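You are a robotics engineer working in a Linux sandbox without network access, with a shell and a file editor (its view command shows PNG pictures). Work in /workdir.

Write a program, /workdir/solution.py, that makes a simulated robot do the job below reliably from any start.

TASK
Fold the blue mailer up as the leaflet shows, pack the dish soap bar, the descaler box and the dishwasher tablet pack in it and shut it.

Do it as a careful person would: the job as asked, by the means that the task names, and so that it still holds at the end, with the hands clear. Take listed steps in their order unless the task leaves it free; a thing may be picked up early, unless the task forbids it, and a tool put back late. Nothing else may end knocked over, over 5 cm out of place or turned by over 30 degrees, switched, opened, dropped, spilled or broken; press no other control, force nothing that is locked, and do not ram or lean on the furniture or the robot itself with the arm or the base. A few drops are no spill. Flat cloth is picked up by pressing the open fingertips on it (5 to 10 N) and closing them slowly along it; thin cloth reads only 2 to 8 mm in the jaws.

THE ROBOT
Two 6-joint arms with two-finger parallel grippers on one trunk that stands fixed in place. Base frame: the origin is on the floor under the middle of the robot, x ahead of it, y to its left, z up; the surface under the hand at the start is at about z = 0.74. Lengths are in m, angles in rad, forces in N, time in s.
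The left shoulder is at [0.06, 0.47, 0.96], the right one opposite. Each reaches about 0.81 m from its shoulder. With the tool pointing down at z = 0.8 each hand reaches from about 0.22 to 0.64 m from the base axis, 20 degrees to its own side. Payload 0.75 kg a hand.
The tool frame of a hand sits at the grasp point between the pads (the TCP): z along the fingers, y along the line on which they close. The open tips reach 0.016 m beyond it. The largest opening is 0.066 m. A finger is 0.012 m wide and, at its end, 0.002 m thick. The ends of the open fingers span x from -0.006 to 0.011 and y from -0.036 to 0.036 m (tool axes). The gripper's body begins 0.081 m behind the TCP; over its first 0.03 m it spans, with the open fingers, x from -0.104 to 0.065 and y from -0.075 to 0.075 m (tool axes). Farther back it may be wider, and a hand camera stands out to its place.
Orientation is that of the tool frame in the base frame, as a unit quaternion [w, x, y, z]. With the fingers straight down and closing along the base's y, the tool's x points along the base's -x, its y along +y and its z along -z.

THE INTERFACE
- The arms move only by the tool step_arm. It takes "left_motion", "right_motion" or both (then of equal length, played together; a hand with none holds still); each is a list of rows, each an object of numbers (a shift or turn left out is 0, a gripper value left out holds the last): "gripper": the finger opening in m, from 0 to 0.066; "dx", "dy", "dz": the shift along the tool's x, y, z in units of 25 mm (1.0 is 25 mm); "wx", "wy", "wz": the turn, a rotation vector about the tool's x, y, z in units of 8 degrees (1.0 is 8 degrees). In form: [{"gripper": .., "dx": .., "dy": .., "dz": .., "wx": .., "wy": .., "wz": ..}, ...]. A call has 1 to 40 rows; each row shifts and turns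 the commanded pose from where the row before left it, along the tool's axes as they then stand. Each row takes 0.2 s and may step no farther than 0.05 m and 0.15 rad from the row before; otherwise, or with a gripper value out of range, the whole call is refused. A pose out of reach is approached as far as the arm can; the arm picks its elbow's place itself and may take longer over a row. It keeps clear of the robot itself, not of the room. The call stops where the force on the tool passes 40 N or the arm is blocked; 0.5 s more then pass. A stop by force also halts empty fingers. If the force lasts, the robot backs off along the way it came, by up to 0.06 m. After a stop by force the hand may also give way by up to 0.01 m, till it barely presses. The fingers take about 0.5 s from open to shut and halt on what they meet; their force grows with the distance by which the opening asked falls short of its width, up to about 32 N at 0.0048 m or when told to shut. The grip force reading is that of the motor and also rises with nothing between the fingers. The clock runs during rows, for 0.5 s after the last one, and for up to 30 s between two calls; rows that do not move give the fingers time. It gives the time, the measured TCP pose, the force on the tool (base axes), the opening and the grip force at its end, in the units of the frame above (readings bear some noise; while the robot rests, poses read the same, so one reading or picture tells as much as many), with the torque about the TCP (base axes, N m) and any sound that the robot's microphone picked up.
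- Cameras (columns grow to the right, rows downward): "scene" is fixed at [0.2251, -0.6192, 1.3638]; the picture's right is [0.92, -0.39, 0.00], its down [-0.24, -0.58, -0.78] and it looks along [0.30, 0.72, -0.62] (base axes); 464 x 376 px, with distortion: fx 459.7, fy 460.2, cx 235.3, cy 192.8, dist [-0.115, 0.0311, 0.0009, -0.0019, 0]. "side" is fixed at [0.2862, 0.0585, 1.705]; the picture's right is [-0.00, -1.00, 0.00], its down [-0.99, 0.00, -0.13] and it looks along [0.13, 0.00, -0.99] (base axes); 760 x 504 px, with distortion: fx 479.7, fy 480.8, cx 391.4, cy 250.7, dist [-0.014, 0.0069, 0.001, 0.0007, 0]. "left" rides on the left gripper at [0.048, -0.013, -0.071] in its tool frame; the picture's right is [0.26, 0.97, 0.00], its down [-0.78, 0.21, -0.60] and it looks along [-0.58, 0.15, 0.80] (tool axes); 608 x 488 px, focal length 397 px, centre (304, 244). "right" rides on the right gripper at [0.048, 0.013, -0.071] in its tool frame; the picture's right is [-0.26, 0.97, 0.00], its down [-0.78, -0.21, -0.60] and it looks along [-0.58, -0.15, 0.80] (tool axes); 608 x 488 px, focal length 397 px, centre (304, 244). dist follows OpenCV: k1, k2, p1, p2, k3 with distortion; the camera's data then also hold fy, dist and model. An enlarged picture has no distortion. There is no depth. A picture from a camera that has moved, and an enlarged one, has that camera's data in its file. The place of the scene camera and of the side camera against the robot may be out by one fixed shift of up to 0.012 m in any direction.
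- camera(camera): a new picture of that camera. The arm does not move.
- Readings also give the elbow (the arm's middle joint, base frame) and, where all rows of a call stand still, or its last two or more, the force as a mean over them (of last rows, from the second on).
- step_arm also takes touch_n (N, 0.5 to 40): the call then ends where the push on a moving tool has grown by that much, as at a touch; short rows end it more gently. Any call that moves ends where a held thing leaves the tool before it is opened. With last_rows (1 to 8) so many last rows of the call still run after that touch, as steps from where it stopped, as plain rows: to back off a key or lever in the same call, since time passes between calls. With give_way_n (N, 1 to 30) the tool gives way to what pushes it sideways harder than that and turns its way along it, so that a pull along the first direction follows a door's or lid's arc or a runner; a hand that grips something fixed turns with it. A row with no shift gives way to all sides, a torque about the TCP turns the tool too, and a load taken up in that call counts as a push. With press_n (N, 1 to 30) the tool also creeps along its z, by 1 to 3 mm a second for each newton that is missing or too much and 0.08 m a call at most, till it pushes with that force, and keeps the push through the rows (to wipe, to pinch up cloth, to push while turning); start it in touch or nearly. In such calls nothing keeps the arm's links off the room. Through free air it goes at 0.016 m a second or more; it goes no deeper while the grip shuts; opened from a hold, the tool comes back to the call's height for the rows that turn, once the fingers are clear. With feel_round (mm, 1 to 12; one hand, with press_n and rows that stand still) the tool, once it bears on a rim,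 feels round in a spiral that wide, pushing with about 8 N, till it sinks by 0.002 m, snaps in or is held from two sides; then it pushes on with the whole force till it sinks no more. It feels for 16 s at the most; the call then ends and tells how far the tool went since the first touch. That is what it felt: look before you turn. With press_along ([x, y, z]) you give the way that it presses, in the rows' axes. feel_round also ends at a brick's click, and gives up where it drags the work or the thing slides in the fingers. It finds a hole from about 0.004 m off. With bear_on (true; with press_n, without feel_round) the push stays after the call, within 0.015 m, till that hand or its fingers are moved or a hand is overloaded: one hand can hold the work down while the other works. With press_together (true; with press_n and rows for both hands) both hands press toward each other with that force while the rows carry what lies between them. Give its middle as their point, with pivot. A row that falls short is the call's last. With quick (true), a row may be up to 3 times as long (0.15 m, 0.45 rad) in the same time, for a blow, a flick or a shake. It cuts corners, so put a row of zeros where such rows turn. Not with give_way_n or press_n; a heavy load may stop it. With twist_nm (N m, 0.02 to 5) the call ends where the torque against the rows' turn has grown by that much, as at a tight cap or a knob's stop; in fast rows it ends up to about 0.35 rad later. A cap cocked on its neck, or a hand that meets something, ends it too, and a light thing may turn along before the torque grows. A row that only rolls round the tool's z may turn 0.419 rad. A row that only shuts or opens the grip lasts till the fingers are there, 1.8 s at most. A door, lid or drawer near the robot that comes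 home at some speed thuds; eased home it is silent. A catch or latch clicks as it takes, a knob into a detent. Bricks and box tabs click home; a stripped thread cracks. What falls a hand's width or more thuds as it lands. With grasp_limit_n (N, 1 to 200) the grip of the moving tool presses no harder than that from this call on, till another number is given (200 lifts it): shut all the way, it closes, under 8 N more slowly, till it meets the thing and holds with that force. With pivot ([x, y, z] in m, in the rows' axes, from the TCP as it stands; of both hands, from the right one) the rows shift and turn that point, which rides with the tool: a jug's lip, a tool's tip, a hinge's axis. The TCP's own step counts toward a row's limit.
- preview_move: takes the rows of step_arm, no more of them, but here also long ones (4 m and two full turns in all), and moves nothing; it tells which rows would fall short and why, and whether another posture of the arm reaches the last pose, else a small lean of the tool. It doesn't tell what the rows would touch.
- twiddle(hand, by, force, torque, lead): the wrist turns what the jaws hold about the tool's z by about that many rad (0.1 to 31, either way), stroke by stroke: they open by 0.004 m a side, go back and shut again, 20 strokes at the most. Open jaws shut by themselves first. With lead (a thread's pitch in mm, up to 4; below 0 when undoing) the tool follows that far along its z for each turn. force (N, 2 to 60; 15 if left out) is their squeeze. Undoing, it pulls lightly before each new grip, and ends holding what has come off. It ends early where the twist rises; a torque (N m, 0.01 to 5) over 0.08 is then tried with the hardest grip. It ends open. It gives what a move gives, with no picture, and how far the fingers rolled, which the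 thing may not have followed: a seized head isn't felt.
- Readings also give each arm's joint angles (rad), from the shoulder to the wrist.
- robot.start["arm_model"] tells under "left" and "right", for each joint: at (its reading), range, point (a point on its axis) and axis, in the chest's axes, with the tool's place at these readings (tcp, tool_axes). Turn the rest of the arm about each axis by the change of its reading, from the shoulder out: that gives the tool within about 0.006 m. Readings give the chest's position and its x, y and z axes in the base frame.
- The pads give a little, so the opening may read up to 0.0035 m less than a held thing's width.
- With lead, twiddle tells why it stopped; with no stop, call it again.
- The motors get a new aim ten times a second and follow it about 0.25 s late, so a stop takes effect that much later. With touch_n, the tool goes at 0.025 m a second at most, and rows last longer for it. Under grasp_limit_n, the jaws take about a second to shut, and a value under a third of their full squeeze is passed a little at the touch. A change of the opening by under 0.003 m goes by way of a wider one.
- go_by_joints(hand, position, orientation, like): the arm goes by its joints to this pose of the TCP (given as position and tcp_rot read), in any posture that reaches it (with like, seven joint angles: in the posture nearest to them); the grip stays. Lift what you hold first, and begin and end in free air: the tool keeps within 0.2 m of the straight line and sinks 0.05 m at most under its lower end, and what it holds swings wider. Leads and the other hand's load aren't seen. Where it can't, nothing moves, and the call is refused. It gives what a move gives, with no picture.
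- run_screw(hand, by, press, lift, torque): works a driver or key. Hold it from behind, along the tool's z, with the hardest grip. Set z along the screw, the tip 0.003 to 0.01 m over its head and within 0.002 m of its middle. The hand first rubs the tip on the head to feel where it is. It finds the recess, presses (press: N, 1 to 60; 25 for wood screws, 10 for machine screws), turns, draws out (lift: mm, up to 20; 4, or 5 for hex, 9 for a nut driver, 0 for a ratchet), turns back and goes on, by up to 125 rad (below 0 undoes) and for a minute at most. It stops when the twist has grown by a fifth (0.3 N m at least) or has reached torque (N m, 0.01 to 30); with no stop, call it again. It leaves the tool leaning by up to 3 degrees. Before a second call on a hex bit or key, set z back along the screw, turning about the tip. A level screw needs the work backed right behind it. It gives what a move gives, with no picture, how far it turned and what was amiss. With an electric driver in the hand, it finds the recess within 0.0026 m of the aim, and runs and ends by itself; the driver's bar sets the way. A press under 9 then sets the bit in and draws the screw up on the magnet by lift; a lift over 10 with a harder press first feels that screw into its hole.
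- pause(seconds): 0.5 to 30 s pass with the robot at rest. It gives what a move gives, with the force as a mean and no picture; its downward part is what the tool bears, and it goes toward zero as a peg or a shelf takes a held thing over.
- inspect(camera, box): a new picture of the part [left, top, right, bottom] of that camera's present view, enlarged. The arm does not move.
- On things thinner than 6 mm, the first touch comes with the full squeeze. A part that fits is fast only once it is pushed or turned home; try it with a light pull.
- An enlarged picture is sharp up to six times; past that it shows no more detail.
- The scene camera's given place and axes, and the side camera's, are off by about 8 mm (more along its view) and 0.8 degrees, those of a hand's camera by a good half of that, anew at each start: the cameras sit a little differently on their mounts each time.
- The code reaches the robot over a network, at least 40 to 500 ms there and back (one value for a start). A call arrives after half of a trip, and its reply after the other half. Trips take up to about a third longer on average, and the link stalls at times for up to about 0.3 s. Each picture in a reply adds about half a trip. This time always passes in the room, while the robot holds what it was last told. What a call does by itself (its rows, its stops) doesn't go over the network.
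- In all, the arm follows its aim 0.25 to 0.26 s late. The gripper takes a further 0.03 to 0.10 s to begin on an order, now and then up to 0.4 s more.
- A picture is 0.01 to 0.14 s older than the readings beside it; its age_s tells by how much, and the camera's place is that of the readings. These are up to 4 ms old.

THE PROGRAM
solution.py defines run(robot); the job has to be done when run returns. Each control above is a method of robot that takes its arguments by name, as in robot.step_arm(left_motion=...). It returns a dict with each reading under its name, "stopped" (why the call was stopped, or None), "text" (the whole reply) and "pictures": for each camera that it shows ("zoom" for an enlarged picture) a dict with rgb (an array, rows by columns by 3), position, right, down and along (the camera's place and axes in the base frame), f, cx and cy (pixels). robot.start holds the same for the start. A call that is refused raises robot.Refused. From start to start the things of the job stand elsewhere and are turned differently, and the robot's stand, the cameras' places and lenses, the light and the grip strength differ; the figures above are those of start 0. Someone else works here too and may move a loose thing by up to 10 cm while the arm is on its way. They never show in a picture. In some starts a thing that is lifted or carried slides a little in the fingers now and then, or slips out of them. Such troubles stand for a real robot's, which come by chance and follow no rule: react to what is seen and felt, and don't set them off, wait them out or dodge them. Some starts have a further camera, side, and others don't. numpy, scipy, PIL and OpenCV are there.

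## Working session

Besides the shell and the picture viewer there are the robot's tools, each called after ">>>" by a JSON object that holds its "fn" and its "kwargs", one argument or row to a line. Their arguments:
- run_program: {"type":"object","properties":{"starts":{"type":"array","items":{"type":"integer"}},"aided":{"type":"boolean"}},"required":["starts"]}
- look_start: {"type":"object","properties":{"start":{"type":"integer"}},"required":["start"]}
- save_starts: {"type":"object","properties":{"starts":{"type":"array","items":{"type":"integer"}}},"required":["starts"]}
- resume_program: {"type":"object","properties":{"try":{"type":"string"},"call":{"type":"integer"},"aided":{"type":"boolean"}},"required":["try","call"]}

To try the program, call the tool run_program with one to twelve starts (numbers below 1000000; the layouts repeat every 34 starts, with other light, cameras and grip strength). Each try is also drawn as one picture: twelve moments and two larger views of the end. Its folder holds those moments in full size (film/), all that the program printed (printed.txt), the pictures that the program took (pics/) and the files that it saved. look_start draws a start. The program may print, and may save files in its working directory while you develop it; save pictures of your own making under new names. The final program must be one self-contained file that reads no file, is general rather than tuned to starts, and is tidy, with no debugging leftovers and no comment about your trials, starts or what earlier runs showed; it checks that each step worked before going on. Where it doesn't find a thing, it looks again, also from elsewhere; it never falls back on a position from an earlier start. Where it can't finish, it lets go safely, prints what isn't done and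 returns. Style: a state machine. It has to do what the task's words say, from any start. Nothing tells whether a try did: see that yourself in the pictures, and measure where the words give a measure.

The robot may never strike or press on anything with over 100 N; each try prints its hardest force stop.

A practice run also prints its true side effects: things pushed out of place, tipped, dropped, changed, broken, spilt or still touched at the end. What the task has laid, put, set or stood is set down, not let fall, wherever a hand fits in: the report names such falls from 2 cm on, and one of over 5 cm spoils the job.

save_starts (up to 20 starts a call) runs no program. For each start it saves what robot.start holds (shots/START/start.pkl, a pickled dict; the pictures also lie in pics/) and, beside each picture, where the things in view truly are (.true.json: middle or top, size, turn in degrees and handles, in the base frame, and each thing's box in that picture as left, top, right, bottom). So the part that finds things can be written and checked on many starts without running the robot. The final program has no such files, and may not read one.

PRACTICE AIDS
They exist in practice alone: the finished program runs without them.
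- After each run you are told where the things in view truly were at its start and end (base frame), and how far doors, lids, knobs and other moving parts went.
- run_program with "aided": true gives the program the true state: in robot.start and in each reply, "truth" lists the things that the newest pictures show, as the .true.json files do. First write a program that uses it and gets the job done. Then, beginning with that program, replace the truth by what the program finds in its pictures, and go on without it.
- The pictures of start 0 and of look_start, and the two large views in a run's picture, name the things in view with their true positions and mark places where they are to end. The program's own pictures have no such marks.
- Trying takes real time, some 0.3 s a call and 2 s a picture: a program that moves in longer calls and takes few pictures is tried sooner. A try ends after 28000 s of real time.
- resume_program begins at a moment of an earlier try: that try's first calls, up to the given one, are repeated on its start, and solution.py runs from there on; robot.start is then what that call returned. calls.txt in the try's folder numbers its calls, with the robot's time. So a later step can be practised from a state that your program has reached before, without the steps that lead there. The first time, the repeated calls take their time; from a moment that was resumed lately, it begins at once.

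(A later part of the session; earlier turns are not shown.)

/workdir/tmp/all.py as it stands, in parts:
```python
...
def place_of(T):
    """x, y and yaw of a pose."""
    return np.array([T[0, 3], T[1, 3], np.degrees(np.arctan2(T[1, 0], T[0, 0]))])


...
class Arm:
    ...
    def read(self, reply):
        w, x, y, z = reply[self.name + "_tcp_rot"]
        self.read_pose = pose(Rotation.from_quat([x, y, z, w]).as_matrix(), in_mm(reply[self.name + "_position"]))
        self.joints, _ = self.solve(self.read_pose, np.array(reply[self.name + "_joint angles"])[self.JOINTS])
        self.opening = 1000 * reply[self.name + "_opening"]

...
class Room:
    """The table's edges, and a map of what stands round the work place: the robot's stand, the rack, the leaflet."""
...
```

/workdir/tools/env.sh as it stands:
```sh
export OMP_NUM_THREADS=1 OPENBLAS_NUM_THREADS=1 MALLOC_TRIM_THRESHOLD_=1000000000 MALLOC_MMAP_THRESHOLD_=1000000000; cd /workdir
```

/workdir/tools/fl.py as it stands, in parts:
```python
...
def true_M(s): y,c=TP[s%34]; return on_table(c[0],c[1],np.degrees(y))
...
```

```bash
cd /workdir; sed -n 300,620p dev/final/90_job.py; cat dev/aid.py dev/t.py
```

```text
        self.expect({"back": 122, "lid": 7})
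        self.go(RIGHT, [behind_lid(a) for a in [*np.arange(start + 10, 126, 10), 130]], pace=30)
        self.measure()
        self.go(RIGHT, [behind_lid(130 + 4 * s, 155 - 102 * s, 52 - 97 * s ** 2, 24 + 26 * s, -20 * s)
                        for s in np.linspace(0, 1, 9)[1:]])
        self.overbend(BACK, 156, 21)
        self.expect({"lid": 1}, 10)
        self.go(RIGHT, [against_wall(BACK, a) for a in (135, 120, 105)]
                + [behind_lid(80, 56, -25, 46, -20), behind_lid(40, 85, 45, 42, -10), behind_lid(40, 85, 160, 42)])
        return self.measure(RIGHT)["back"] > 82

    def stand_front_wall(self):
        on_wall = partial(against_wall, FRONT)
        self.hold("stand front")
        start = self.mailer.angles["front"] - 24
        self.reach(RIGHT, shift(z=80) @ on_wall(start), 0)
        self.go(RIGHT, [on_wall(start)])
        self.expect({"front": 128}, 10)
        self.go(RIGHT, [on_wall(a) for a in np.linspace(start + 10, 130, 10)], load=2 * X)
        self.measure()
        self.overbend(FRONT, 154, 20)
        self.go(RIGHT, [on_wall(a) for a in range(135, 60, -10)] + [shift(z=70) @ on_wall(65)], pace=30)
        return self.measure(RIGHT)["front"] > 82

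    # ------------------------------------------------------------ the side walls

    def fold_ears(self, side):
        self.hold(SIDES[side])
        ears = {end: f"{SIDES[side]} {ENDS[end]} ear" for end in (FRONT, BACK)}
        for end, name in ears.items():
            if self.mailer.angles[name] < 55:
                approach, *way = way_to_ear(side, end)
                self.reach(side, approach, 0)
                self.go(side, way)
                self.expect({name: 78}, 50)
                self.go(side, [behind_ear(side, end, a) for a in np.linspace(-35, 142, 14)])
                self.body.pause(1)
                self.go(side, [behind_ear(side, end, a) for a in np.linspace(127, 60, 7)]
                        + [shift(0, 60 * side, 30) @ behind_ear(side, end, 60)])
        angles = self.measure(side)
        return min(angles[name] for name in ears.values()) > 55

    def raise_side(self, side):
        """Tilt the mailer, bring a finger under the side flap, and fold the flap up and over."""
        def rolling(angle):
            return at_flap(side, (81.5 - 50 * sin(angle) + 2 * cos(angle), 66 + 50 * cos(angle) + 2 * sin(angle)), 33, OPEN / 2)

        name, under = SIDES[side], partial(under_flap, side)
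        self.hold(name)
        grip, frame = self.aim(-side), self.mailer.frame
        self.reach(side, under(0, 1, 75, 25), OPEN)
        self.go(-side, [tilted(side, share) @ grip for share in (0.25, 0.5, 0.75, 1)], load=-1 * Z)
        self.go(side, [under(0, 1, 58, -32), under(0, 1, 0, -32)])
        self.expect({name + " outer": 42, name + " top": 24, name + " inner": 1})
        shares = np.linspace(1, 0, 9)[1:]
        self.body.move({-side: [frame @ tilted(side, share) @ grip for share in shares],
                        side: [frame @ under(55 - 71 * share, share) for share in shares]}, 100, loads={-side: -12 * Z})
        self.go(side, [under(a, radius=116) for a in np.linspace(60, 88, 5)])
        self.go(side, [rolling(a) for a in np.linspace(10, 70, 5)])
        self.go(side, [rolling(a) for a in np.linspace(55, 10, 4)] + [under(a, radius=116) for a in (80, 70, 60)]
                + [at_flap(side, place, 33, OPEN / 2) for place in ((190, 110), (200, 130))], pace=30)
        if side == RIGHT:
            self.nudge_back_wall()
        return self.measure(side)[name + " outer"] > 30

    def nudge_back_wall(self):
        self.reach(RIGHT, beside_lid(105, 135), OPEN)
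        self.expect({"back": 82}, 10)
        self.go(RIGHT, [beside_lid(105, 52)], pace=30)
        self.go(RIGHT, [beside_lid(24, 52)], pace=10)
        self.go(RIGHT, [beside_lid(75, 52), beside_lid(75, 140)], pace=30)

    def lock_side(self, side):
        """Roll the inner wall down inside, pinch both walls together and push the tab into its slot."""
        def inside(angle):
            top = np.interp(angle, [120, 165], [88, 84])
            return on_flap(90, top, angle - top, 54)

        name, pinching = SIDES[side], partial(across_side_wall, side)
        self.hold(name)
        if self.mailer.angles[name + " outer"] < 30 and not self.raise_side(side):
            return False
        self.reach(side, at_flap(side, (192, 98), 68, -OPEN / 2), OPEN)
        self.body.settle(side)
        self.expect({name + " outer": 90, name + " top": 82, name + " inner": 98}, 50)
        self.go(side, rolling_in(side))
        self.go(side, [at_flap(side, inside(120 + 42 * s), 84 + 6 * s, -(OPEN - 36 * s) / 2) for s in np.linspace(0, 1, 8)[1:]],
                grip=30, gradual=True)
        self.body.clicked = False
        for _ in range(2):
            self.go(side, [pinching(12)] * 2, grip=0, load=0 * Z, grasp_limit_n=200)
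            for z, force in ((10, 8), (7, 13)):
                if not self.body.clicked:
                    self.go(side, [pinching(z)] * 2, grip=0, load=-force * Z, grasp_limit_n=10)
            if self.body.clicked:
                break
            self.go(side, [pinching(12, 73, 16)] * 2, grip=16, load=0 * Z)
        self.body.move({side: [self.arms[side].pose]}, grips={side: 0}, loads={side: -5 * Z}, grasp_limit_n=200)
        self.go(side, [pinching(20)] * 2, grip=45, load=0 * Z)
        self.go(side, [shift(x=-10) @ pinching(100, 78)])
        if self.body.clicked:
            self.expect({f"{name} {end} ear": 90 for end in ENDS.values()}, 1)
        return self.measure(side)[name + " outer"] > 80 and self.body.clicked

    def place_box(self):
        if not self.is_placed("closing"):
            self.hold("closing")
        return self.is_placed("closing")

    # ------------------------------------------------------------ the things to pack

    def can_grasp(self, side, item, T, margin):
        poses = T, T @ OVER_ITEM, T @ shift(z=-40)
        return (all(self.arms[side].is_easy(way) for way in poses[:2])
                and self.room.clearance(apply(T, hand_points(side, OPEN))) > margin
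                and all(self.is_free(side, way, OPEN, 2, item) for way in poses))

    def best_grasp(self, item, frame, leans=(PACKING_LEAN, 0, -25, 35), margin=6):
        """The best way (side, the thing's frame, lean) to take a thing that lies at frame, or None."""
        ways = itertools.product(leans, sorted(SIDES, key=lambda side: -side * frame[1, 3]),
                                 sorted((frame, frame @ turn(Z, 180)), key=lambda way: -way[0, 0]))
        return next(((side, way, lean) for lean, side, way in ways if self.can_grasp(side, item, way @ across_item(lean), margin)), None)

    def beside(self, item):
        return cKDTree(np.vstack([other.points() for other in self.items if other is not item] + [self.mailer.points()]))

    def free_place(self, side, item, lean, stages):
        """The nearest good place for a thing, out of the way for as many of the stages as possible."""
        others = self.beside(item)
        places = grid(np.arange(225, 660, 15), np.arange(-480, self.room.rack + 130, 15), np.arange(-180, 180, 30)).reshape(-1, 3)
        places = places[np.argsort(np.linalg.norm(places[:, :2] - item.frame[:2, 3], axis=1) + 0.2 * np.abs(places[:, 2]))]
        outline = item.points(np.eye(4))[::3]
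        for count in range(len(stages), 0, -1):
            area = self.work_area(stages[:count])
            if lean == PACKING_LEAN and not item.lies_in(area):
                return item.frame
            for place in places[area.query(places[:, :2], distance_upper_bound=50)[0] > 38]:
                frame = on_table(*place)
                points = apply(frame, outline)
                if (self.room.on_table(points, 15).all() and self.room.clearance(points) > 20
                        and area.query(points[:, :2], distance_upper_bound=30)[0].min() > 20
                        and others.query(points, distance_upper_bound=40)[0].min() > 30
                        and self.can_grasp(side, item, frame @ across_item(lean), 14)
                        and self.best_grasp(item, frame, [PACKING_LEAN], 14)):
                    return frame
        raise Trouble(f"there is no free place for the {item.name}")

    def find_again(self, item):
        self.rest()
        frame = item.search(self.survey_views(), self.room, (470, 10), (260, 430))
        if frame is None:
            raise Trouble(f"the {item.name} is not to be seen")
        item.frame = frame

    def sight_item(self, side, item):
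        """Look at a thing from where the hand is; tells whether it still lies where it was thought to."""
        view = self.body.hand_view(side)
        frame = item.sight(view, item.frame)
        if frame is None:
            views = [view] + [self.body.fixed_view(name) for name in self.body.fixed]
            frame = item.search(views, self.room, item.frame[:2, 3], (130, 130))
        if frame is None:
            self.find_again(item)
            return False
        frame = frame @ turn(Z, 180 * (frame[:3, 0] @ item.frame[:3, 0] < 0))
        still, item.frame = is_near(frame, item.frame, 10, 12), frame
        return still

    def draw_in(self, item):
        """Press on a thing that the fingers cannot get round, and draw it to where they can."""
        def touching(heading, lean):
            toward = np.array([cos(heading), sin(heading), 0])
            return fingertips(item.frame[:3, 3] + (item.size[2] + 1) * Z, -sin(lean) * toward - cos(lean) * Z, -toward)

        def choose():
            others = self.beside(item)
            for distance, way in itertools.product(range(40, 161, 20), range(0, 360, 30)):
                move = shift(distance * cos(way), distance * sin(way))
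                points = np.vstack([item.points(frame) for frame in line(item.frame, move @ item.frame, 20)])
                if (self.room.on_table(points, 15).all() and self.room.clearance(points) > 8 and others.query(points)[0].min() > 8
                        and self.best_grasp(item, shift(*-0.3 * move[:3, 3]) @ move @ item.frame)
                        and self.best_grasp(item, move @ item.frame, margin=14)):
                    for side, *slant in itertools.product(SIDES, range(90, 320, 20), (15, 35)):
                        poses = [step @ touching(*slant) for step in (shift(z=70), np.eye(4), move)]
                        if all(self.arms[side].is_easy(T) and self.is_free(side, T, 24, 10, item) for T in poses):
                            return side, slant, move
            raise Trouble(f"the {item.name} cannot be reached")

        side, slant, move = choose()
        self.travel(side, shift(z=70) @ touching(*slant), OPEN)
        if self.sight_item(side, item):
            T = touching(*slant)
            self.body.move({side: [shift(z=8) @ T]}, grips={side: 24})
            self.body.move({side: [T]}, 4, loads={side: -5 * Z})
            self.body.move({side: [move @ T]}, 10)
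            self.withdraw(side, 24)
            item.frame = move @ item.frame

    def get_over(self, item):
        """Bring a hand over a thing and see where exactly it lies; gives the hand's side and its lean."""
        for _ in range(4):
            self.rest()
            if grasp := self.best_grasp(item, item.frame):
                side, item.frame, lean = grasp
                self.travel(side, item.frame @ across_item(lean) @ OVER_ITEM, OPEN)
                if self.sight_item(side, item):
                    return side, lean
            else:
                self.draw_in(item)
        raise Trouble(f"no hand got over the {item.name}")

    def pick_up(self, side, item, lean):
        arm, T = self.arms[side], item.frame @ across_item(lean)
        self.body.move({side: [T @ shift(z=-28)]})
        self.body.settle(side)
        self.body.move({side: [T]}, 10)
        self.body.move({side: [T]}, grips={side: 0})
        if not -4 < arm.opening - item.size[1] < 2.5:
            raise Trouble(f"the {arm.name} hand did not get hold of the {item.name}")
        arm.grip, arm.held, self.holds[side] = item.size[1], item.points(inverse(across_item(lean))), item
        self.body.move({side: [shift(z=35) @ T]})

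    def set_down(self, side, item, lean, frame, height):
        arm, T = self.arms[side], frame @ across_item(lean)
        above = shift(z=height) @ T
        approach = shift(*25 * (Z - frame[:3, 0] * (frame[2, 3] > 0))) @ above
        item.frame = None
        self.body.play({side: self.route(side, approach, arm.grip)})
        arm.learn()
        self.body.move({side: [above]})
        self.body.settle(side)
        self.body.move({side: [shift(z=3) @ T]}, 10)
        self.body.move({side: [arm.aim] * 2}, grips={side: item.size[1] + 7})
        arm.held, self.holds[side], item.frame = arm.held[:0], None, frame
        self.body.move({side: [above, approach]})

    def put_aside(self, item, side, lean, stages):
        frame = self.free_place(side, item, lean, stages)
        if frame is not item.frame:
            self.pick_up(side, item, lean)
            self.set_down(side, item, lean, frame, 25)
        self.rest()

    def pack(self, index):
        item = self.items[index]
        self.rest()
        self.measure(RIGHT if index == 1 else LEFT)
        side, lean = self.get_over(item)
        if lean != PACKING_LEAN:
            self.put_aside(item, side, lean, ["closing"])
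            side, lean = self.get_over(item)
        if lean != PACKING_LEAN:
            return False
        self.pick_up(side, item, lean)
        self.set_down(side, item, lean, self.mailer.frame @ shift(*item.berth), 70)
        self.body.hand_view(side)
        item.packed = True
        return True

    # ------------------------------------------------------------ the lid

    def hold_tuck(self, side):
        if self.holds[side] != "tuck flap":
            self.release(-side)
            self.measure(side)
            T = on_tuck(side, back=np.clip(self.mailer.angles["back"] + 0.6 * self.mailer.angles["lid"] + 2, 84, 90))
            self.pinch(side, "tuck flap", T, shift(*-100 * T[:3, 2]), 0)
            self.go(side, [on_tuck(side)], load=-7 * Z)
            self.expect({"back": 88, "lid": 1}, 5)
            self.measure(-side)

    def fold_wing(self, side):
        name = SIDES[side] + " wing"
        self.hold_tuck(-side)
        self.reach(side, way_to_wing(side), 0)
        self.go(side, [behind_wing(side, -20)])
        self.expect({name: 99}, 50)
        self.go(side, [behind_wing(side, a) for a in np.linspace(-5, 170, 13)])
        self.body.pause(3)
        self.go(side, [behind_wing(side, a) for a in np.linspace(155, 70, 7)] + [shift(y=80 * side) @ behind_wing(side, 70)])
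        return self.measure(side)[name] > 88

    def shut(self):
        """Fold the tuck flap, lead it in behind the front wall and press the lid down."""
        self.hold_tuck(LEFT)
        self.expect({"tuck": 82}, 10)
        self.go(LEFT, [on_tuck(LEFT, a) for a in np.linspace(8, 82, 10)])
        self.measure(RIGHT)
        self.reach(RIGHT, astride(58, 172, OPEN, y=-120, lean=30), OPEN)
        self.go(RIGHT, [astride(58, 172, OPEN), astride(58, 159, OPEN)])
        self.holds[RIGHT] = "lid"
        self.go(LEFT, [self.aim(LEFT)] * 2, grip=16, load=0 * Z)
        self.holds[LEFT] = None
        self.go(LEFT, [self.aim(LEFT) @ shift(z=-110)])
        self.measure(LEFT)
        self.press(LEFT, "rim", ON_RIM, 14, 40)
        self.expect({"lid": 91, "tuck": 88, "back": 89}, 50)
        self.go(RIGHT, [astride(58, 146, OPEN), astride(55, 137, 58)], grip=58, gradual=True, pace=5, load=-3 * Z)
        self.go(RIGHT, [astride_tuck(14, 108, 42, 12, 84)], grip=43, gradual=True, pace=4)
        for stage in ((30, 107, 41, 22), (45, 107, 39, 28), (57, 107, 36, 31), (69, 104, 32, 33)):
            self.go(RIGHT, [astride_tuck(*stage)], pace=5)
        self.go(RIGHT, [on_lid(75, 85, 47, 10, 56)], grip=47)
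        self.go(RIGHT, [on_lid(75, 85, radius=56)], grip=OPEN, gradual=True, pace=3)
        self.go(RIGHT, [on_lid(*angles) for angles in ((79, 86), (83, 87), (87, 88), (89, 89), (90, 90))], load=-12 * Z)
        self.body.pause(3)
        self.go(RIGHT, [shift(z=2) @ on_lid(90, 90)], load=0 * Z)
        self.go(RIGHT, [shift(z=25) @ on_lid(90, 90)], pace=5)
        self.rest()
        angles = self.measure(RIGHT)
        self.rest()
        return angles["back"] + angles["lid"] > 172


def run(robot):
    Job(robot).run()
# truth instead of the tracker; logs what the tracker would get
def true_state(truth):
    A={}; M=None
    for t in truth or []:
        n=t["name"]
        if n=="blue mailer": M=on_table(t["centre"][0]*1000,t["centre"][1]*1000,t["yaw"]+90); A["tilt"]=t["tilt"]
        elif n.startswith("blue mailer ") and "now" in t:
            A[n[12:].replace("wall top","top").replace(" wall","").replace("lid wing","wing").replace(" flap","")]=t["now"]
    return M,A
def gather(views):
    M=None; A={}
    for v in views:
        m,a=true_state(v.entry["truth"]); A|=a; M=m if m is not None else M
    return M,A
def short(A): return " ".join("%s%.0f"%("".join(w[0] if len(k.split())>1 else w[:2] for w in k.split()),v) for k,v in sorted(A.items()) if abs(v)>2.5)
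_cal=Job.calibrate_on
def _calibrate_on(s,views,frame,least):
    f=_cal(s,views,frame,least); M,_=gather(views)
    if f is not None and M is not None: s.B=f@inverse(M); print("  cal",list(s.agreeing.values()),fmt(place_of(f)),"true",fmt(place_of(M)))
    LOG.append(dict(kind="cal",frame=f,true=M,poses=[v.pose for v in views],calls=[v.entry["call"] for v in views],arms={k:(a.offsets,a.base,a.camera) for k,a in s.arms.items()},fixed=dict(s.body.fixed_poses)))
    return f
Job.calibrate_on=_calibrate_on
_track=Worker.track
USE_TRUTH=True
def _aided(s,views):
    M,A=gather(views); tilt=A.pop("tilt",0)
    LOG.append(dict(kind="track",where=where(),state=s.state,calls=[v.entry["call"] for v in views],frame=s.mailer.frame,angles=dict(s.mailer.angles),doubts=dict(s.doubts),true=(M,A,tilt),B=getattr(s,"B",None),
        arms={k:dict(pose=a.pose,opening=a.opening,points=np.float32(a.shape(a.joints,a.opening))) for k,a in s.arms.items()},holds={k:str(h) for k,h in s.holds.items()},items=[(i.frame,i.packed) for i in s.items]))
    m=s.mailer.changed(s.mailer.frame if M is None else s.B@M,**A) if USE_TRUTH else _track(s,views)
    LOG[-1]["result"]=(m.frame,dict(m.angles)); s.last_true=(M,A,tilt)
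    return m
Worker.track=_aided
_ls=Job.step
def _step2(s,state):
    ok=_ls(s,state)
    if getattr(s,"last_true",None) and s.last_true[0] is not None: M,A,t=s.last_true; print("    ","ok" if ok else "FAILED",fmt(place_of(M)),"t%d"%t if t else "",short(A)); s.last_true=None
    return ok
Job.step=_step2
SHOW=("back","front","lid")
PROBE=("stand the back wall up",); PROBE_IN=("overbend",); Job.TRIES=3
```

```bash
cd /workdir; cat dev/harness.py; cat tools/tr.py; cat tools/lg.py; cat tools/build.py; ls runs | tail -30; df -h . | tail -1
```

```text
# ================================================================ DEV HARNESS
import pickle as _pk, time as _time, traceback as _tb, zlib as _zl, sys as _sys
np.set_printoptions(precision=1, suppress=True, linewidth=200)
LOG = []; MARKS = []; JOB = []
def fmt(v): return " ".join("%.0f" % u for u in v)
class Proxy:
    def __init__(s, robot, n=0):
        s._r = robot; s.n = n; s.start = robot.start; s.Refused = robot.Refused; s.last = robot.start; s.t = 0; s.truth = robot.start.get("truth")
    def __getattr__(s, k):
        f = getattr(s._r, k)
        def g(*a, **kw):
            if k == "inspect" or k == "camera": s.cam = kw["camera"]
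            s.n += 1; r = f(*a, **kw); s.last = r; s.t = r.get("time", s.t)
            if r.get("truth"): s.truth = r["truth"]
            if r.get("stopped"): print("   STOP", s.n, where().split("/")[-1], r["stopped"][:70])
            if r.get("heard"): print("<%s>" % r["heard"], end="")
            return r
        return g
def where():
    return "/".join("%s:%d" % (f.name, f.lineno) for f in _tb.extract_stack()[:-2] if f.name in vars(Job) and f.name not in ("run", "go", "travel"))
_view_init = View.__init__
def _init(s, picture, source, joints=None):
    _view_init(s, picture, source, joints)
    if JOB:
        j = JOB[0]; p = j.body.robot
        s.entry = dict(kind="view", call=p.n, source=source, joints=joints, meta={k: v for k, v in picture.items() if k != "rgb"}, where=where(), truth=p.last.get("truth"))
        LOG.append(s.entry)
View.__init__ = _init
for _name in ("hand_view", "fixed_view"):
    def _wrap(f):
        def g(*a, **k):
            v = f(*a, **k); v.entry["pose"] = v.pose; return v
        return g
    setattr(Body, _name, _wrap(getattr(Body, _name)))
CLASSES = {c.__name__: c for c in globals().copy().values() if isinstance(c, type) and c.__module__ == Arm.__module__}
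def pack_state(o):
    if isinstance(o, Proxy): return None
    if isinstance(o, View): return ("@", "View", {k: v for k, v in vars(o).items() if k in ("source", "joints", "pose", "given_pose", "focal", "centre", "size")})
    if type(o).__name__ in CLASSES and not isinstance(o, tuple): return ("@", type(o).__name__, pack_state(vars(o)))
    if type(o) is dict: return {k: pack_state(v) for k, v in o.items()}
    if type(o) is list: return [pack_state(v) for v in o]
    return o
def unpack_state(o):
    if type(o) is tuple and len(o) == 3 and isinstance(o[0], str) and o[0] == "@":
        x = object.__new__(CLASSES[o[1]]); x.__dict__.update(unpack_state(o[2])); return x
    if type(o) is dict: return {k: unpack_state(v) for k, v in o.items()}
    if type(o) is list: return [unpack_state(v) for v in o]
    return o
_step = Job.step
def _logged_step(s, state):
    MARKS.append((state, s.body.robot.n, _zl.compress(_pk.dumps(pack_state(s)))))
    print("%s #%d" % (state.replace(" the",""), s.body.robot.n), end=" ")
    if state in STOP_AT: raise KeyboardInterrupt
    return _step(s, state)
Job.step = _logged_step
STOP_AT = ()
MOVES = []
_take = Body.take
def _logged_take(b, r):
    _take(b, r); j = JOB[0] if JOB else None
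    if j is not None:
        F = j.mailer.frame if j.mailer else np.eye(4); out = []
        for arm in b.arms.values():
            tip = lambda T: apply(inverse(F) @ T, FINGERTIP); e = difference(arm.aim, arm.pose)
            out.append("%s %s e %s r%.1f F %s g%.0f" % (arm.name[0].upper(), fmt(tip(arm.pose)), fmt(tip(arm.pose) - tip(arm.aim)), np.degrees(np.linalg.norm(e[3:])), fmt(r[arm.name + "_force"]), arm.opening))
        odd = [l for l in str(r.get("text")).split("\n") if any(k in l for k in ("short", "reach", "stopped", "longer"))]
        MOVES.append("%d %.0fs %s | %s | %s" % (b.robot.n, b.robot.t, where().split("/")[-1], " | ".join(out), " ".join(odd)[:200]))
    return r
Body.take = _logged_take
def run(robot):
    proxy = Proxy(robot)
    if RESUME:
        state, proxy.n, blob = RESUME; job = unpack_state(_pk.loads(_zl.decompress(blob))); job.body.robot = proxy; job.body.take(robot.start); job.state = state
    else:
        _pk.dump({k: v for k, v in robot.start.items() if k != "pictures"} | {"pictures": {n: {k: v for k, v in p.items() if k != "rgb"} for n, p in robot.start["pictures"].items()}}, open("start.pkl", "wb"))
        job = Job(proxy)
    JOB.append(job)
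    try: job.run()
    except KeyboardInterrupt: pass
    except Exception: print(_tb.format_exc()[-1500:])
    finally:
        open("moves.txt", "w").write("\n".join(MOVES)); _pk.dump(LOG, open("log.pkl", "wb")); _pk.dump(MARKS, open("marks.pkl", "wb")); print("calls", proxy.n, "time", proxy.t)
"""tr.py RUN START [noside] [v] [a-b]: run the tracker over the logged looks, chained"""
exec(open('/workdir/tools/fl.py').read())
def abbr(k): return "".join(w[0] if len(k.split())>1 else w[:2] for w in k.split())
def entries(run,st):
    d=rundir(run,st)[0]; L=load_log(d); V={e['call']:e for e in L if e['kind']=='view'}; out=[]; prev=None
    for e in L:
        if e['kind']=='track': e['views']=[V[c] for c in e['calls']]; e['before']=prev; out.append(e); prev=e['result']
    return d,out
def track(views,m,before,doubts):
    t=Tracker(views,m.frame[:3,3]); r=t.fit(m,before,doubts); return r,t
if __name__=='__main__':
  run=int(sys.argv[1]); opts=sys.argv[3:]
  for st in sys.argv[2].split(','):
    d,E=entries(run,st); last=None; res=[]
    rng=[tuple(map(int,o.split('-'))) for o in opts if '-' in o]
    for e in E:
        if rng and not rng[0][0]<=e['calls'][-1]<=rng[0][1]: continue
        views=[view_of(d,v) for v in e['views'] if not('noside' in opts and v['source']=='side')]
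        m=Mailer(e['frame'],e['angles']); before=e['before'][1] if e['before'] else m.angles
        if last is not None:
            before=last.angles; m=m.changed(**{k:last.angles[k] for k in m.angles if k not in e['doubts']})
        c=time.process_time(); r,t=track(views,m,before,e['doubts']); c=time.process_time()-c; last=r
        M,A,tilt=e['true']; dp=place_of(inverse(e['B']@M)@r.frame) if M is not None else np.zeros(3)
        bad={abbr(k):(round(r.angles[k]),round(v)) for k,v in A.items() if abs(r.angles[k]-v)>(6 if 'ear' in k or 'top' in k or 'inner' in k else 3)}
        res.append(dp); mf=t.misfit(r)
        if bad or np.abs(dp*[1,1,2]).max()>2.5 or mf>0.02 or 'v' in opts:
            print(st,e['calls'][-1],e['state'][:14],e['where'].split('/')[-1][:12],len(views),dp,'n%d mf%.3f %.1fs'%(t.matched,mf,c),' '.join('%s%d/%d'%(k,*v) for k,v in bad.items()),flush=True)
        if 'pic' in opts:
            fs=[]
            for i,(v,ve) in enumerate(zip(views,[v for v in e['views'] if not('noside' in opts and v['source']=='side')])): fs.append(f'/workdir/tmp/o{i}.png'); cv2.imwrite(fs[-1],overlay(v,rgb_of(d,ve),r,reach=2))
            mont(fs,'/workdir/tmp/a.png',3,(560,450))
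    print(st,len(res),'rms',np.sqrt(np.mean(np.square(res),0)),'mean',np.mean(res,0))
import sys; sys.path.insert(0,'/workdir/tools')
from fl import *
d=rundir(int(sys.argv[1]),sys.argv[2])[0]; a,b=(int(sys.argv[3]),int(sys.argv[4])) if len(sys.argv)>3 else (0,9999)
L=load_log(d); fs=[]
for e in L:
    if e['kind']=='view' and a<=e['call']<=b: fs.append(e['file']); 
    if e['kind']=='track' and a<=e['calls'][-1]<=b:
        M,A,t=e['true']; print(e['calls'],e['where'],'exp',place_of(e['frame']).round(0),'true',None if M is None else place_of(M).round(0),t,{k:round(v) for k,v in A.items() if abs(v)>2})
if len(sys.argv)>5: mont(fs,'/workdir/tmp/a.png',int(sys.argv[5]),(int(sys.argv[6]),int(int(sys.argv[6])*.8)))
"""build.py final | build.py dev/override.py [RUN START MARK_INDEX_OR_NAME]"""
import sys,glob,pickle
src=''.join(open(f).read() for f in sorted(glob.glob('/workdir/dev/final/*.py')))
if sys.argv[1]!='final':
    src+=open('/workdir/dev/harness.py').read(); R=None
    if len(sys.argv)>2:
        d=glob.glob(f'/workdir/runs/{int(sys.argv[2]):03d}_start{sys.argv[3]}')[0]; M=pickle.load(open(d+'/marks.pkl','rb')); k=sys.argv[4]
        R=[m for m in M if m[1]==int(k)][-1] if k.isdigit() else [m for m in M if m[0]==k][0]
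        if len(sys.argv)>5: R=(sys.argv[5],)+R[1:]
        print('resume',d.split('/')[-1],'call',R[1],R[0],len(R[2]))
    src+=f'RESUME={R!r}\n'+''.join(open(f).read() for f in sys.argv[1].split(','))
compile(src,'s','exec'); open('/workdir/solution.py','w').write(src)
064_start23
064_start28
064_start3
064_start33
064_start5
064_start6
065_start0
065_start21
065_start22
065_start6
066_start22
067_start0
067_start22
067_start6
068_start0
068_start22
068_start6
069_start0
069_start12
069_start21
069_start22
069_start6
070_start1
071_start0
071_start1
071_start10
071_start12
071_start21
071_start22
071_start6
/dev/vda        252G  5.2G   76G   7% /
```

```bash
cd /workdir; cat tools/mock.py; cat tools/fl.py; cat tools/ed.py; cat dev/probe.py
```

```text
"""mock.py START... : dry run of the Job with perfect vision; prints troubles and near misses"""
exec(open('/workdir/tools/fl.py').read())
import traceback, collections
VERB=os.environ.get('V')
class Mock:
    class Refused(Exception): pass
    def __init__(s,n): s.start=start(n); s.r={k:v for k,v in s.start.items()}; s.r['stopped']=None; s.r['text']=''; s.t=0; s.n=0; s.pics=0; s.notes={}
    def note(s,kind,v):
        w=[f.name for f in traceback.extract_stack() if f.name in vars(Job) or f.name in('look','survey_views')]; k=(s.job.state,w[-1],kind)
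        s.notes[k]=min(s.notes.get(k,999),round(v))
    def step_arm(s,**kw):
        j=s.job; s.n+=1; n=max(len(v) for k,v in kw.items() if k.endswith('motion')); s.t+=0.8+0.2*n; G={}
        for side,a in j.arms.items():
            rows=kw.get(a.name+'_motion',[]); G[side]=[]
            for row in rows:
                d=np.array([row.get(k,0) for k in ('dx','dy','dz')])*25; w=np.array([row.get(k,0) for k in ('wx','wy','wz')])*np.radians(8)
                assert np.linalg.norm(d)<=50 and np.linalg.norm(w)<=0.15,(d,w)
                q=TR[side].pop(0)
                if 'gripper' in row: assert 0<=row['gripper']<=.066; s.r[a.name+'_opening']=row['gripper']
                G[side].append((q,s.r[a.name+'_opening']*1000))
                if abs(q[4])<0.22: s.note('q5',np.degrees(q[4]))
            if rows:
                T=a.chain(q)[0]; x,y,z,w=Rotation.from_matrix(T[:3,:3]).as_quat(); s.r.update({a.name+'_position':T[:3,3]/1000+TABLE_TOP,a.name+'_tcp_rot':[w,x,y,z],a.name+'_joint angles':np.insert(q,2,0)})
            else: G[side]=[(a.joints,a.opening)]*n
        its=[i.points() for i in j.items if i.frame is not None and not i.packed]; tree=cKDTree(np.vstack(its)) if its else None
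        for i in range(0,n):
            P={k:j.arms[k].shape(G[k][i][0],max(G[k][i][1],j.arms[k].grip if len(j.arms[k].held) else 0)) for k in G}
            g=cKDTree(P[1]).query(P[-1],distance_upper_bound=30)[0].min()
            if g<12: s.note('arms',g)
            for k in G:
                if SIDES[k]+'_motion' not in kw: continue
                c=j.room.clearance(P[k])
                if c<8:
                    p=P[k][np.argmin([j.room.clearance(p[None]) for p in P[k]])]; s.note('plate' if p[0]<200 else 'rack' if p[1]>j.room.rack-30 else 'leaflet',c)
                if P[k][:,2].min()<-2: s.note('low',P[k][:,2].min())
                if tree and not any(f.name in('pick_up','set_down','draw_in') for f in traceback.extract_stack()):
                    g=tree.query(P[k],distance_upper_bound=30)[0].min()
                    if g<6: s.note('item',g)
        r=dict(s.r)
        for side,a in j.arms.items():
            if r[a.name+'_opening']==0:
                r[a.name+'_opening']=0.002
                for it in j.items:
                    if j.holds[side] is it or it.frame is not None and not it.packed and np.linalg.norm(it.frame[:3,3]-1000*(r[a.name+'_position']-TABLE_TOP))<30: r[a.name+'_opening']=it.size[1]/1000
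        if kw.get('grasp_limit_n')==10: r['heard']='click'
        return r
    def go_by_joints(s,**k): s.t+=1.5; return dict(s.r)
    def pause(s,seconds): s.t+=seconds; return dict(s.r)
TR={1:[],-1:[]}; _o=Arm.rows
def rows(a,path,load): TR[a.side]+=list(path); return _o(a,path,load)
Arm.rows=rows
def nopic(b,*a,**k): b.robot.pics+=1; b.robot.t+=.5
Body.hand_view=Body.fixed_view=nopic
class Dry(Job):
    def survey(s):
        s.survey_views(); n=s.n; views=[View(p,k) for k,p in start(n)['pictures'].items() if k in('side','scene')]; frame=true_M(n); T=truth(n)
        s.room.find_edges(views,frame)
        for it in s.items: t=T[it.name]; it.frame=on_table(t['centre'][0]*1000,t['centre'][1]*1000,t['yaw'])
        s.mailer=Mailer(frame); s.room.set_heights(ROOMS[n%34]['heights']); s.room.rack=ROOMS[n%34]['rack']; s.room.front=ROOMS[n%34]['front']; s.room.right=ROOMS[n%34]['right']; s.choose_places(); return True
    def calibrate_on(s,views,frame,least): s.ncal=len(views); return frame
    def track(s,views): return s.mailer
    def sight_item(s,side,item): return True
    def step(s,state):
        t=s.body.robot.t; c=time.process_time(); ok=Job.step(s,state)
        if VERB: print('  ',state,ok,'%ds cpu %.1f'%(s.body.robot.t-t,time.process_time()-c))
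        if not ok: s.tries=s.TRIES-1
        return ok
    def give_up(s): print('   GAVE UP at',s.state)
    def recover(s): pass
    def set_down(s,side,item,lean,frame,h):
        if h<70: print('   park',s.state[:8],lean,item.name[:8],SIDES[side],place_of(frame).round())
        Job.set_down(s,side,item,lean,frame,h)
    def draw_in(s,item):
        a=place_of(item.frame); Job.draw_in(s,item); print('   draw',item.name[:8],a.round(),place_of(item.frame).round())
ROOMS=pickle.load(open('/workdir/tmp/rooms.pkl','rb'))
if __name__=='__main__':
  for n in map(int,sys.argv[1:]):
    m=Mock(n); j=m.job=Dry(m); j.n=n; TR[1].clear(); TR[-1].clear(); c=time.process_time(); R=ROOMS[n%34]
    print('start',n,place_of(true_M(n)).round(),'front',R['front'],'right',R['right'],'rack',R['rack'])
    try: j.run()
    except Exception: print(traceback.format_exc()[-900:])
    print('   ',*[np.int32(place_of(p).round()) for p in j.places.values()],'cal',getattr(j,'ncal',0),'calls',m.n,'pics',m.pics,'t %d cpu %d'%(m.t,time.process_time()-c))
    for k,v in m.notes.items(): print('    ',*k,v)
    sys.stdout.flush()
import sys,pickle,glob,json,os,time
sys.path.insert(0,'/workdir/tools'); from mont import mont
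exec(compile(''.join(open(f).read() for f in sorted(glob.glob('/workdir/dev/final/*.py'))),'/workdir/tmp/all.py','exec'))
open('/workdir/tmp/all.py','w').write(''.join(open(f).read() for f in sorted(glob.glob('/workdir/dev/final/*.py'))))
np.set_printoptions(precision=1,suppress=True,linewidth=200)
TP=pickle.load(open('/workdir/tmp/true_pose.pkl','rb'))
def true_M(s): y,c=TP[s%34]; return on_table(c[0],c[1],np.degrees(y))
def start(s): return pickle.load(open(f'/workdir/shots/{s}/start.pkl','rb'))
def truth(s):
    T={}
    for f in glob.glob(f'/workdir/shots/{s}/pics/*.true.json'):
        for t in json.load(open(f))['things']: T[t['name']]=t
    return T
SAVED=list(range(34))+list(range(1020,1040))
def rundir(n,s=None): return sorted(glob.glob(f'/workdir/runs/{n:03d}_start{"*" if s is None else s}'))
def overlay(view,rgb,m,col=(0,255,255),reach=3):
    im=rgb[:,:,::-1].copy()
    P=m.poses()
    for T,o in zip(P,OUTLINES):
        p=np.vstack([np.linspace(a,b,12) for a,b in zip(o,np.roll(o,-1,0))]); sg=np.sign((view.eye-T[:3,3])@T[:3,2]); Q=apply(T,np.c_[p,np.full(len(p),sg*1.4)]); uv,d=view.project(Q)
        vis=(m.first_hit(view.eye,Q-view.eye)>1-4/d)&(d>15)
        for i in range(len(uv)-1):
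            if vis[i] and vis[i+1]: cv2.line(im,tuple(np.int32(uv[i]*8)),tuple(np.int32(uv[i+1]*8)),col,1,cv2.LINE_AA,3)
    if reach:
        p,_,a,ms=match_edges(view,m,reach)
        for u in view.project(p+a*ms[:,None])[0]: cv2.circle(im,tuple(np.int32(u*8)),12,(0,0,255),-1,cv2.LINE_AA,3)
    return im
def load_log(d):
    L=pickle.load(open(d+'/log.pkl','rb')); V=[e for e in L if e['kind']=='view']
    F=sorted((f for f in glob.glob(d+'/pics/*.png') if not os.path.basename(f).startswith('000')),key=lambda f:int(os.path.basename(f).split('_')[0]))
    for e,f in zip(V[::-1],F[::-1]): e['file']=f
    return L
def load_start(d):
    st=pickle.load(open(d+'/start.pkl','rb'))
    for n,p in st['pictures'].items(): p['rgb']=cv2.imread(f'{d}/pics/000_{n}.png')[:,:,::-1]
    return st
def rgb_of(d,e): return cv2.imread(e['file'])[:,:,::-1]
def view_of(d,e):
    v=View({**e['meta'],'rgb':rgb_of(d,e)},e['source'],e['joints']); v.pose=e.get('pose',v.pose); return v
def load_job(d,call=None):
    import zlib
    M=pickle.load(open(d+'/marks.pkl','rb')); m=M[-1] if call is None else [m for m in M if m[1]==call or m[0]==call][-1]
    def un(o):
        if type(o) is tuple and len(o)==3 and isinstance(o[0],str) and o[0]=='@':
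            x=object.__new__(globals()[o[1]]); x.__dict__.update(un(o[2])); return x
        if type(o) is dict: return {k:un(v) for k,v in o.items()}
        if type(o) is list: return [un(v) for v in o]
        return o
    return un(pickle.loads(zlib.decompress(m[2])))
def sub(f,a,b,n=1):
    import glob
    p=glob.glob('/workdir/dev/final/'+f+'*')[0]; s=open(p).read(); assert s.count(a)>=1,(f,a); open(p,'w').write(s.replace(a,b) if n==0 else s.replace(a,b,n))
# after each move in some states: truth, the hands' errors and forces
PROBE=(); PROBE_IN=()
_play=Body.play
def _probed(b,paths,*a,**k):
    r=_play(b,paths,*a,**k); j=JOB[0]; w=where()
    if j.state in PROBE and "look" not in [f.name for f in _tb.extract_stack()] and (not PROBE_IN or any(n in w for n in PROBE_IN)):
        last=b.robot.last; M,A=gather(j.fixed_views()); t=A.pop("tilt",0); F=j.mailer.frame; out=[]
        for sd in paths:
            arm=b.arms[sd]; tip=lambda T:apply(inverse(F)@T,FINGERTIP); e=difference(arm.aim,arm.pose)
            out.append("%s tip %s err %s rot %s F %s"%(arm.name[0],fmt(tip(arm.pose)),fmt(tip(arm.pose)-tip(arm.aim))," ".join("%.1f"%v for v in np.degrees(e[3:])),fmt(last[arm.name+"_force"])))
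        print(b.robot.n,w.split("/")[-1],"|"," ".join(out),"|",None if M is None else fmt(place_of(inverse(F)@j.B@M)),"t%d"%t,short({k:v for k,v in A.items() if k in SHOW}),file=open("probe.txt","a"))
    return r
Body.play=_probed
SHOW=("back","front","lid")
```

```bash
cd /workdir; . tools/env.sh; ls runs/071_start12; tail -c 900 runs/071_start12/printed.txt; echo; echo ======; cat runs/071_start1/printed.txt | head -c 1800; echo =====; cat runs/071_start10/printed.txt | head -c 1800
```

```text
calls.txt
film
film.png
log.pkl
marks.pkl
moves.txt
pics
printed.txt
probe.txt
solution.py
start.pkl
 rbe89 rfe89 ri98 ro90 rt81
set box down #481      ok 356 -30 10  ba84 fr88 lfe89 li99 rbe89 rfe89 ri98 ro90 rt81
pack descaler box #491      ok 359 -32 11  ba84 fr88 lbe89 lfe89 li99 lo90 lt81
pack tablet pack #539      ok 358 -31 10  fr88 rbe89 rfe89 ri95 ro90 rt84
pack soap bar #563      ok 354 -31 12  ba84 fr88 lbe89 lfe89 li99 lo90 lt81 rt84
fold left wing #587 fold the left wing: the left arm cannot reach [344.  34. 118.]
     FAILED 353 -33 13  lbe89 li99 lo90 lt81 rbe89 rfe89 ri95 ro90 rt84
fold left wing #619 fold the left wing: the left arm cannot reach [333.  38. 118.]
     FAILED 351 -36 14  lbe89 li99 lo90 lt81 rbe89 rfe89 ri95 ro90 rt84
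fold left wing #651 fold the left wing: the left arm cannot reach [326.  44. 118.]
     FAILED 350 -39 15  lbe89 li98 lo90 lt81 rbe89 rfe89 ri95 ro90 rt84
Not done: fold the left wing, fold the right wing, shut the lid
calls 694 time 1315.1

======
survey table #0   cal [4, 3, 1, 1] 294 84 -28 true 297 82 -28
lay blank straight #28      FAILED 362 -115 -5  
lay blank straight #67      FAILED 365 -124 0  
lay blank straight #93      FAILED 369 -121 -2  
Not done: lay the blank straight, calibrate, lift the front wall, lift the back wall, stand the back wall up, stand the front wall up, fold the right ears in, raise the right wall, lock the right wall, fold the left ears in, raise the left wall, lock the left wall, set the box down, pack the descaler box, pack the tablet pack, pack the soap bar, fold the left wing, fold the right wing, shut the lid
calls 130 time 234.8
=====
survey table #0   cal [2, 2, 1, 1] 256 14 -10 true 258 16 -10
lay blank straight #30      ok 311 -11 17  
calibrate #84   cal [13, 14, 2, 2] 309 -13 16 true 311 -11 17
lift front wall #146 lift the front wall: no finger got under the right front ear
     FAILED 310 -7 15  
lift front wall #192    STOP 233 get_under_ear:1535 stopped in row 4 (right hand): the force on the tool passed its limit 
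lift the front wall: stopped in row 4 (right hand): the force on the tool passed its limit at 40 N
     FAILED 318 -4 19  
lift front wall #245    STOP 246 get_under_ear:1523 stopped in row 2 (left hand): the arm was blocked (arm near the robot'
lift the front wall: stopped in row 2 (left hand): the arm was blocked (arm near the robot's body); the commanded pose is now the measured one
     FAILED 318 -4 19  
Not done: lift the front wall, lift the back wall, stand the back wall up, stand the front wall up, fold the right ears in, raise the right wall, lock the right wall, fold the left ears in, raise the left wall, lock the left wall, set the box down, pack the descaler box, pack the tablet pack, pack the soap bar, fold the left wing, fold the right wing, shut the lid
calls 267 time 404.4
```

```bash
cd /workdir; . tools/env.sh; python3 - <<'E'
exec(open('/workdir/tools/fl.py').read())
R=pickle.load(open('/workdir/tmp/rooms.pkl','rb'))
for n in range(34):
    r=R[n]; h=r['heights']; blk=(h>0)&(Room.YS<r['rack']-15); xs=Room.CELLS[blk]
    print(n,place_of(true_M(n)).round(),'front',r['front'],'right',r['right'],'rack',r['rack'],'leaflet',(xs[:,0].min(),xs[:,0].max(),xs[:,1].min(),xs[:,1].max()) if len(xs) else None)
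E
```

```text
0 [348. -39.  19.] front 240 right -395 rack 350.0 leaflet (np.float64(680.0), np.float64(800.0), np.float64(-255.0), np.float64(210.0))
1 [297.  82. -28.] front 190 right -285 rack 435.0 leaflet (np.float64(560.0), np.float64(800.0), np.float64(-120.0), np.float64(415.0))
2 [390.  39. -33.] front 180 right -295 rack 455.0 leaflet (np.float64(645.0), np.float64(800.0), np.float64(-130.0), np.float64(335.0))
3 [ 325. -175.   12.] front 195 right -495 rack 245.0 leaflet (np.float64(670.0), np.float64(800.0), np.float64(-370.0), np.float64(75.0))
4 [358. -42.   9.] front 195 right -400 rack 375.0 leaflet (np.float64(620.0), np.float64(800.0), np.float64(-300.0), np.float64(165.0))
5 [ 447. -143.  -35.] front 290 right -445 rack 295.0 leaflet (np.float64(730.0), np.float64(800.0), np.float64(-425.0), np.float64(15.0))
6 [365. -29. -37.] front 235 right -390 rack 350.0 leaflet (np.float64(630.0), np.float64(800.0), np.float64(-375.0), np.float64(75.0))
7 [ 298. -124.   -1.] front 200 right -495 rack 255.0 leaflet (np.float64(700.0), np.float64(800.0), np.float64(-395.0), np.float64(60.0))
8 [353. -85.  -5.] front 240 right -445 rack 260.0 leaflet (np.float64(535.0), np.float64(800.0), np.float64(-315.0), np.float64(155.0))
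9 [381. -39. -36.] front 235 right -455 rack 295.0 leaflet (np.float64(680.0), np.float64(800.0), np.float64(-335.0), np.float64(125.0))
10 [258.  16. -10.] front 175 right -350 rack 395.0 leaflet (np.float64(550.0), np.float64(800.0), np.float64(-335.0), np.float64(200.0))
11 [ 354. -131.  -15.] front 250 right -445 rack 300.0 leaflet (np.float64(565.0), np.float64(800.0), np.float64(-245.0), np.float64(280.0))
12 [270. -37.  -1.] front 190 right -440 rack 300.0 leaflet (np.float64(625.0), np.float64(800.0), np.float64(-425.0), np.float64(15.0))
13 [274. -19.  -6.] front 195 right -405 rack 340.0 leaflet (np.float64(615.0), np.float64(800.0), np.float64(-390.0), np.float64(60.0))
14 [394. -69. -10.] front 180 right -405 rack 325.0 leaflet (np.float64(205.0), np.float64(800.0), np.float64(-300.0), np.float64(300.0))
15 [347. -48. -39.] front 190 right -390 rack 340.0 leaflet (np.float64(645.0), np.float64(800.0), np.float64(-375.0), np.float64(135.0))
16 [308.  38.   4.] front 200 right -300 rack 450.0 leaflet (np.float64(645.0), np.float64(800.0), np.float64(-135.0), np.float64(365.0))
17 [ 331. -111.   16.] front 240 right -440 rack 300.0 leaflet (np.float64(620.0), np.float64(800.0), np.float64(-205.0), np.float64(255.0))
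18 [320. -56.  20.] front 165 right -395 rack 290.0 leaflet (np.float64(650.0), np.float64(800.0), np.float64(-355.0), np.float64(120.0))
19 [318.  87.  -0.] front 240 right -300 rack 460.0 leaflet (np.float64(665.0), np.float64(800.0), np.float64(-140.0), np.float64(315.0))
20 [372.  11.  -2.] front 165 right -450 rack 300.0 leaflet (np.float64(670.0), np.float64(800.0), np.float64(-270.0), np.float64(175.0))
21 [367.   8. -28.] front 240 right -345 rack 395.0 leaflet (np.float64(700.0), np.float64(800.0), np.float64(-330.0), np.float64(130.0))
22 [305.  25.  -1.] front 185 right -345 rack 405.0 leaflet (np.float64(590.0), np.float64(800.0), np.float64(-175.0), np.float64(385.0))
23 [284. -29. -17.] front 195 right -340 rack 400.0 leaflet (np.float64(505.0), np.float64(800.0), np.float64(-115.0), np.float64(380.0))
24 [392.  61. -20.] front 255 right -350 rack 370.0 leaflet (np.float64(705.0), np.float64(800.0), np.float64(-140.0), np.float64(285.0))
25 [411. 124.   4.] front 195 right -300 rack 450.0 leaflet (np.float64(210.0), np.float64(800.0), np.float64(-245.0), np.float64(430.0))
26 [299. -33. -13.] front 185 right -400 rack 280.0 leaflet (np.float64(645.0), np.float64(800.0), np.float64(-310.0), np.float64(155.0))
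27 [402. -60. -21.] front 280 right -390 rack 355.0 leaflet (np.float64(295.0), np.float64(800.0), np.float64(-170.0), np.float64(335.0))
28 [ 416. -161.   -2.] front 240 right -490 rack 245.0 leaflet (np.float64(705.0), np.float64(800.0), np.float64(-475.0), np.float64(-25.0))
29 [372. -28.   0.] front 160 right -400 rack 350.0 leaflet (np.float64(670.0), np.float64(800.0), np.float64(-385.0), np.float64(120.0))
30 [360. -86.  17.] front 175 right -450 rack 265.0 leaflet (np.float64(670.0), np.float64(800.0), np.float64(-245.0), np.float64(225.0))
31 [397.  31.  -9.] front 290 right -395 rack 560.0 leaflet (np.float64(725.0), np.float64(800.0), np.float64(-160.0), np.float64(530.0))
32 [349. -10. -30.] front 180 right -395 rack 350.0 leaflet (np.float64(605.0), np.float64(800.0), np.float64(-210.0), np.float64(260.0))
33 [398. -27.  34.] front 240 right -390 rack 350.0 leaflet (np.float64(645.0), np.float64(800.0), np.float64(-190.0), np.float64(255.0))
```

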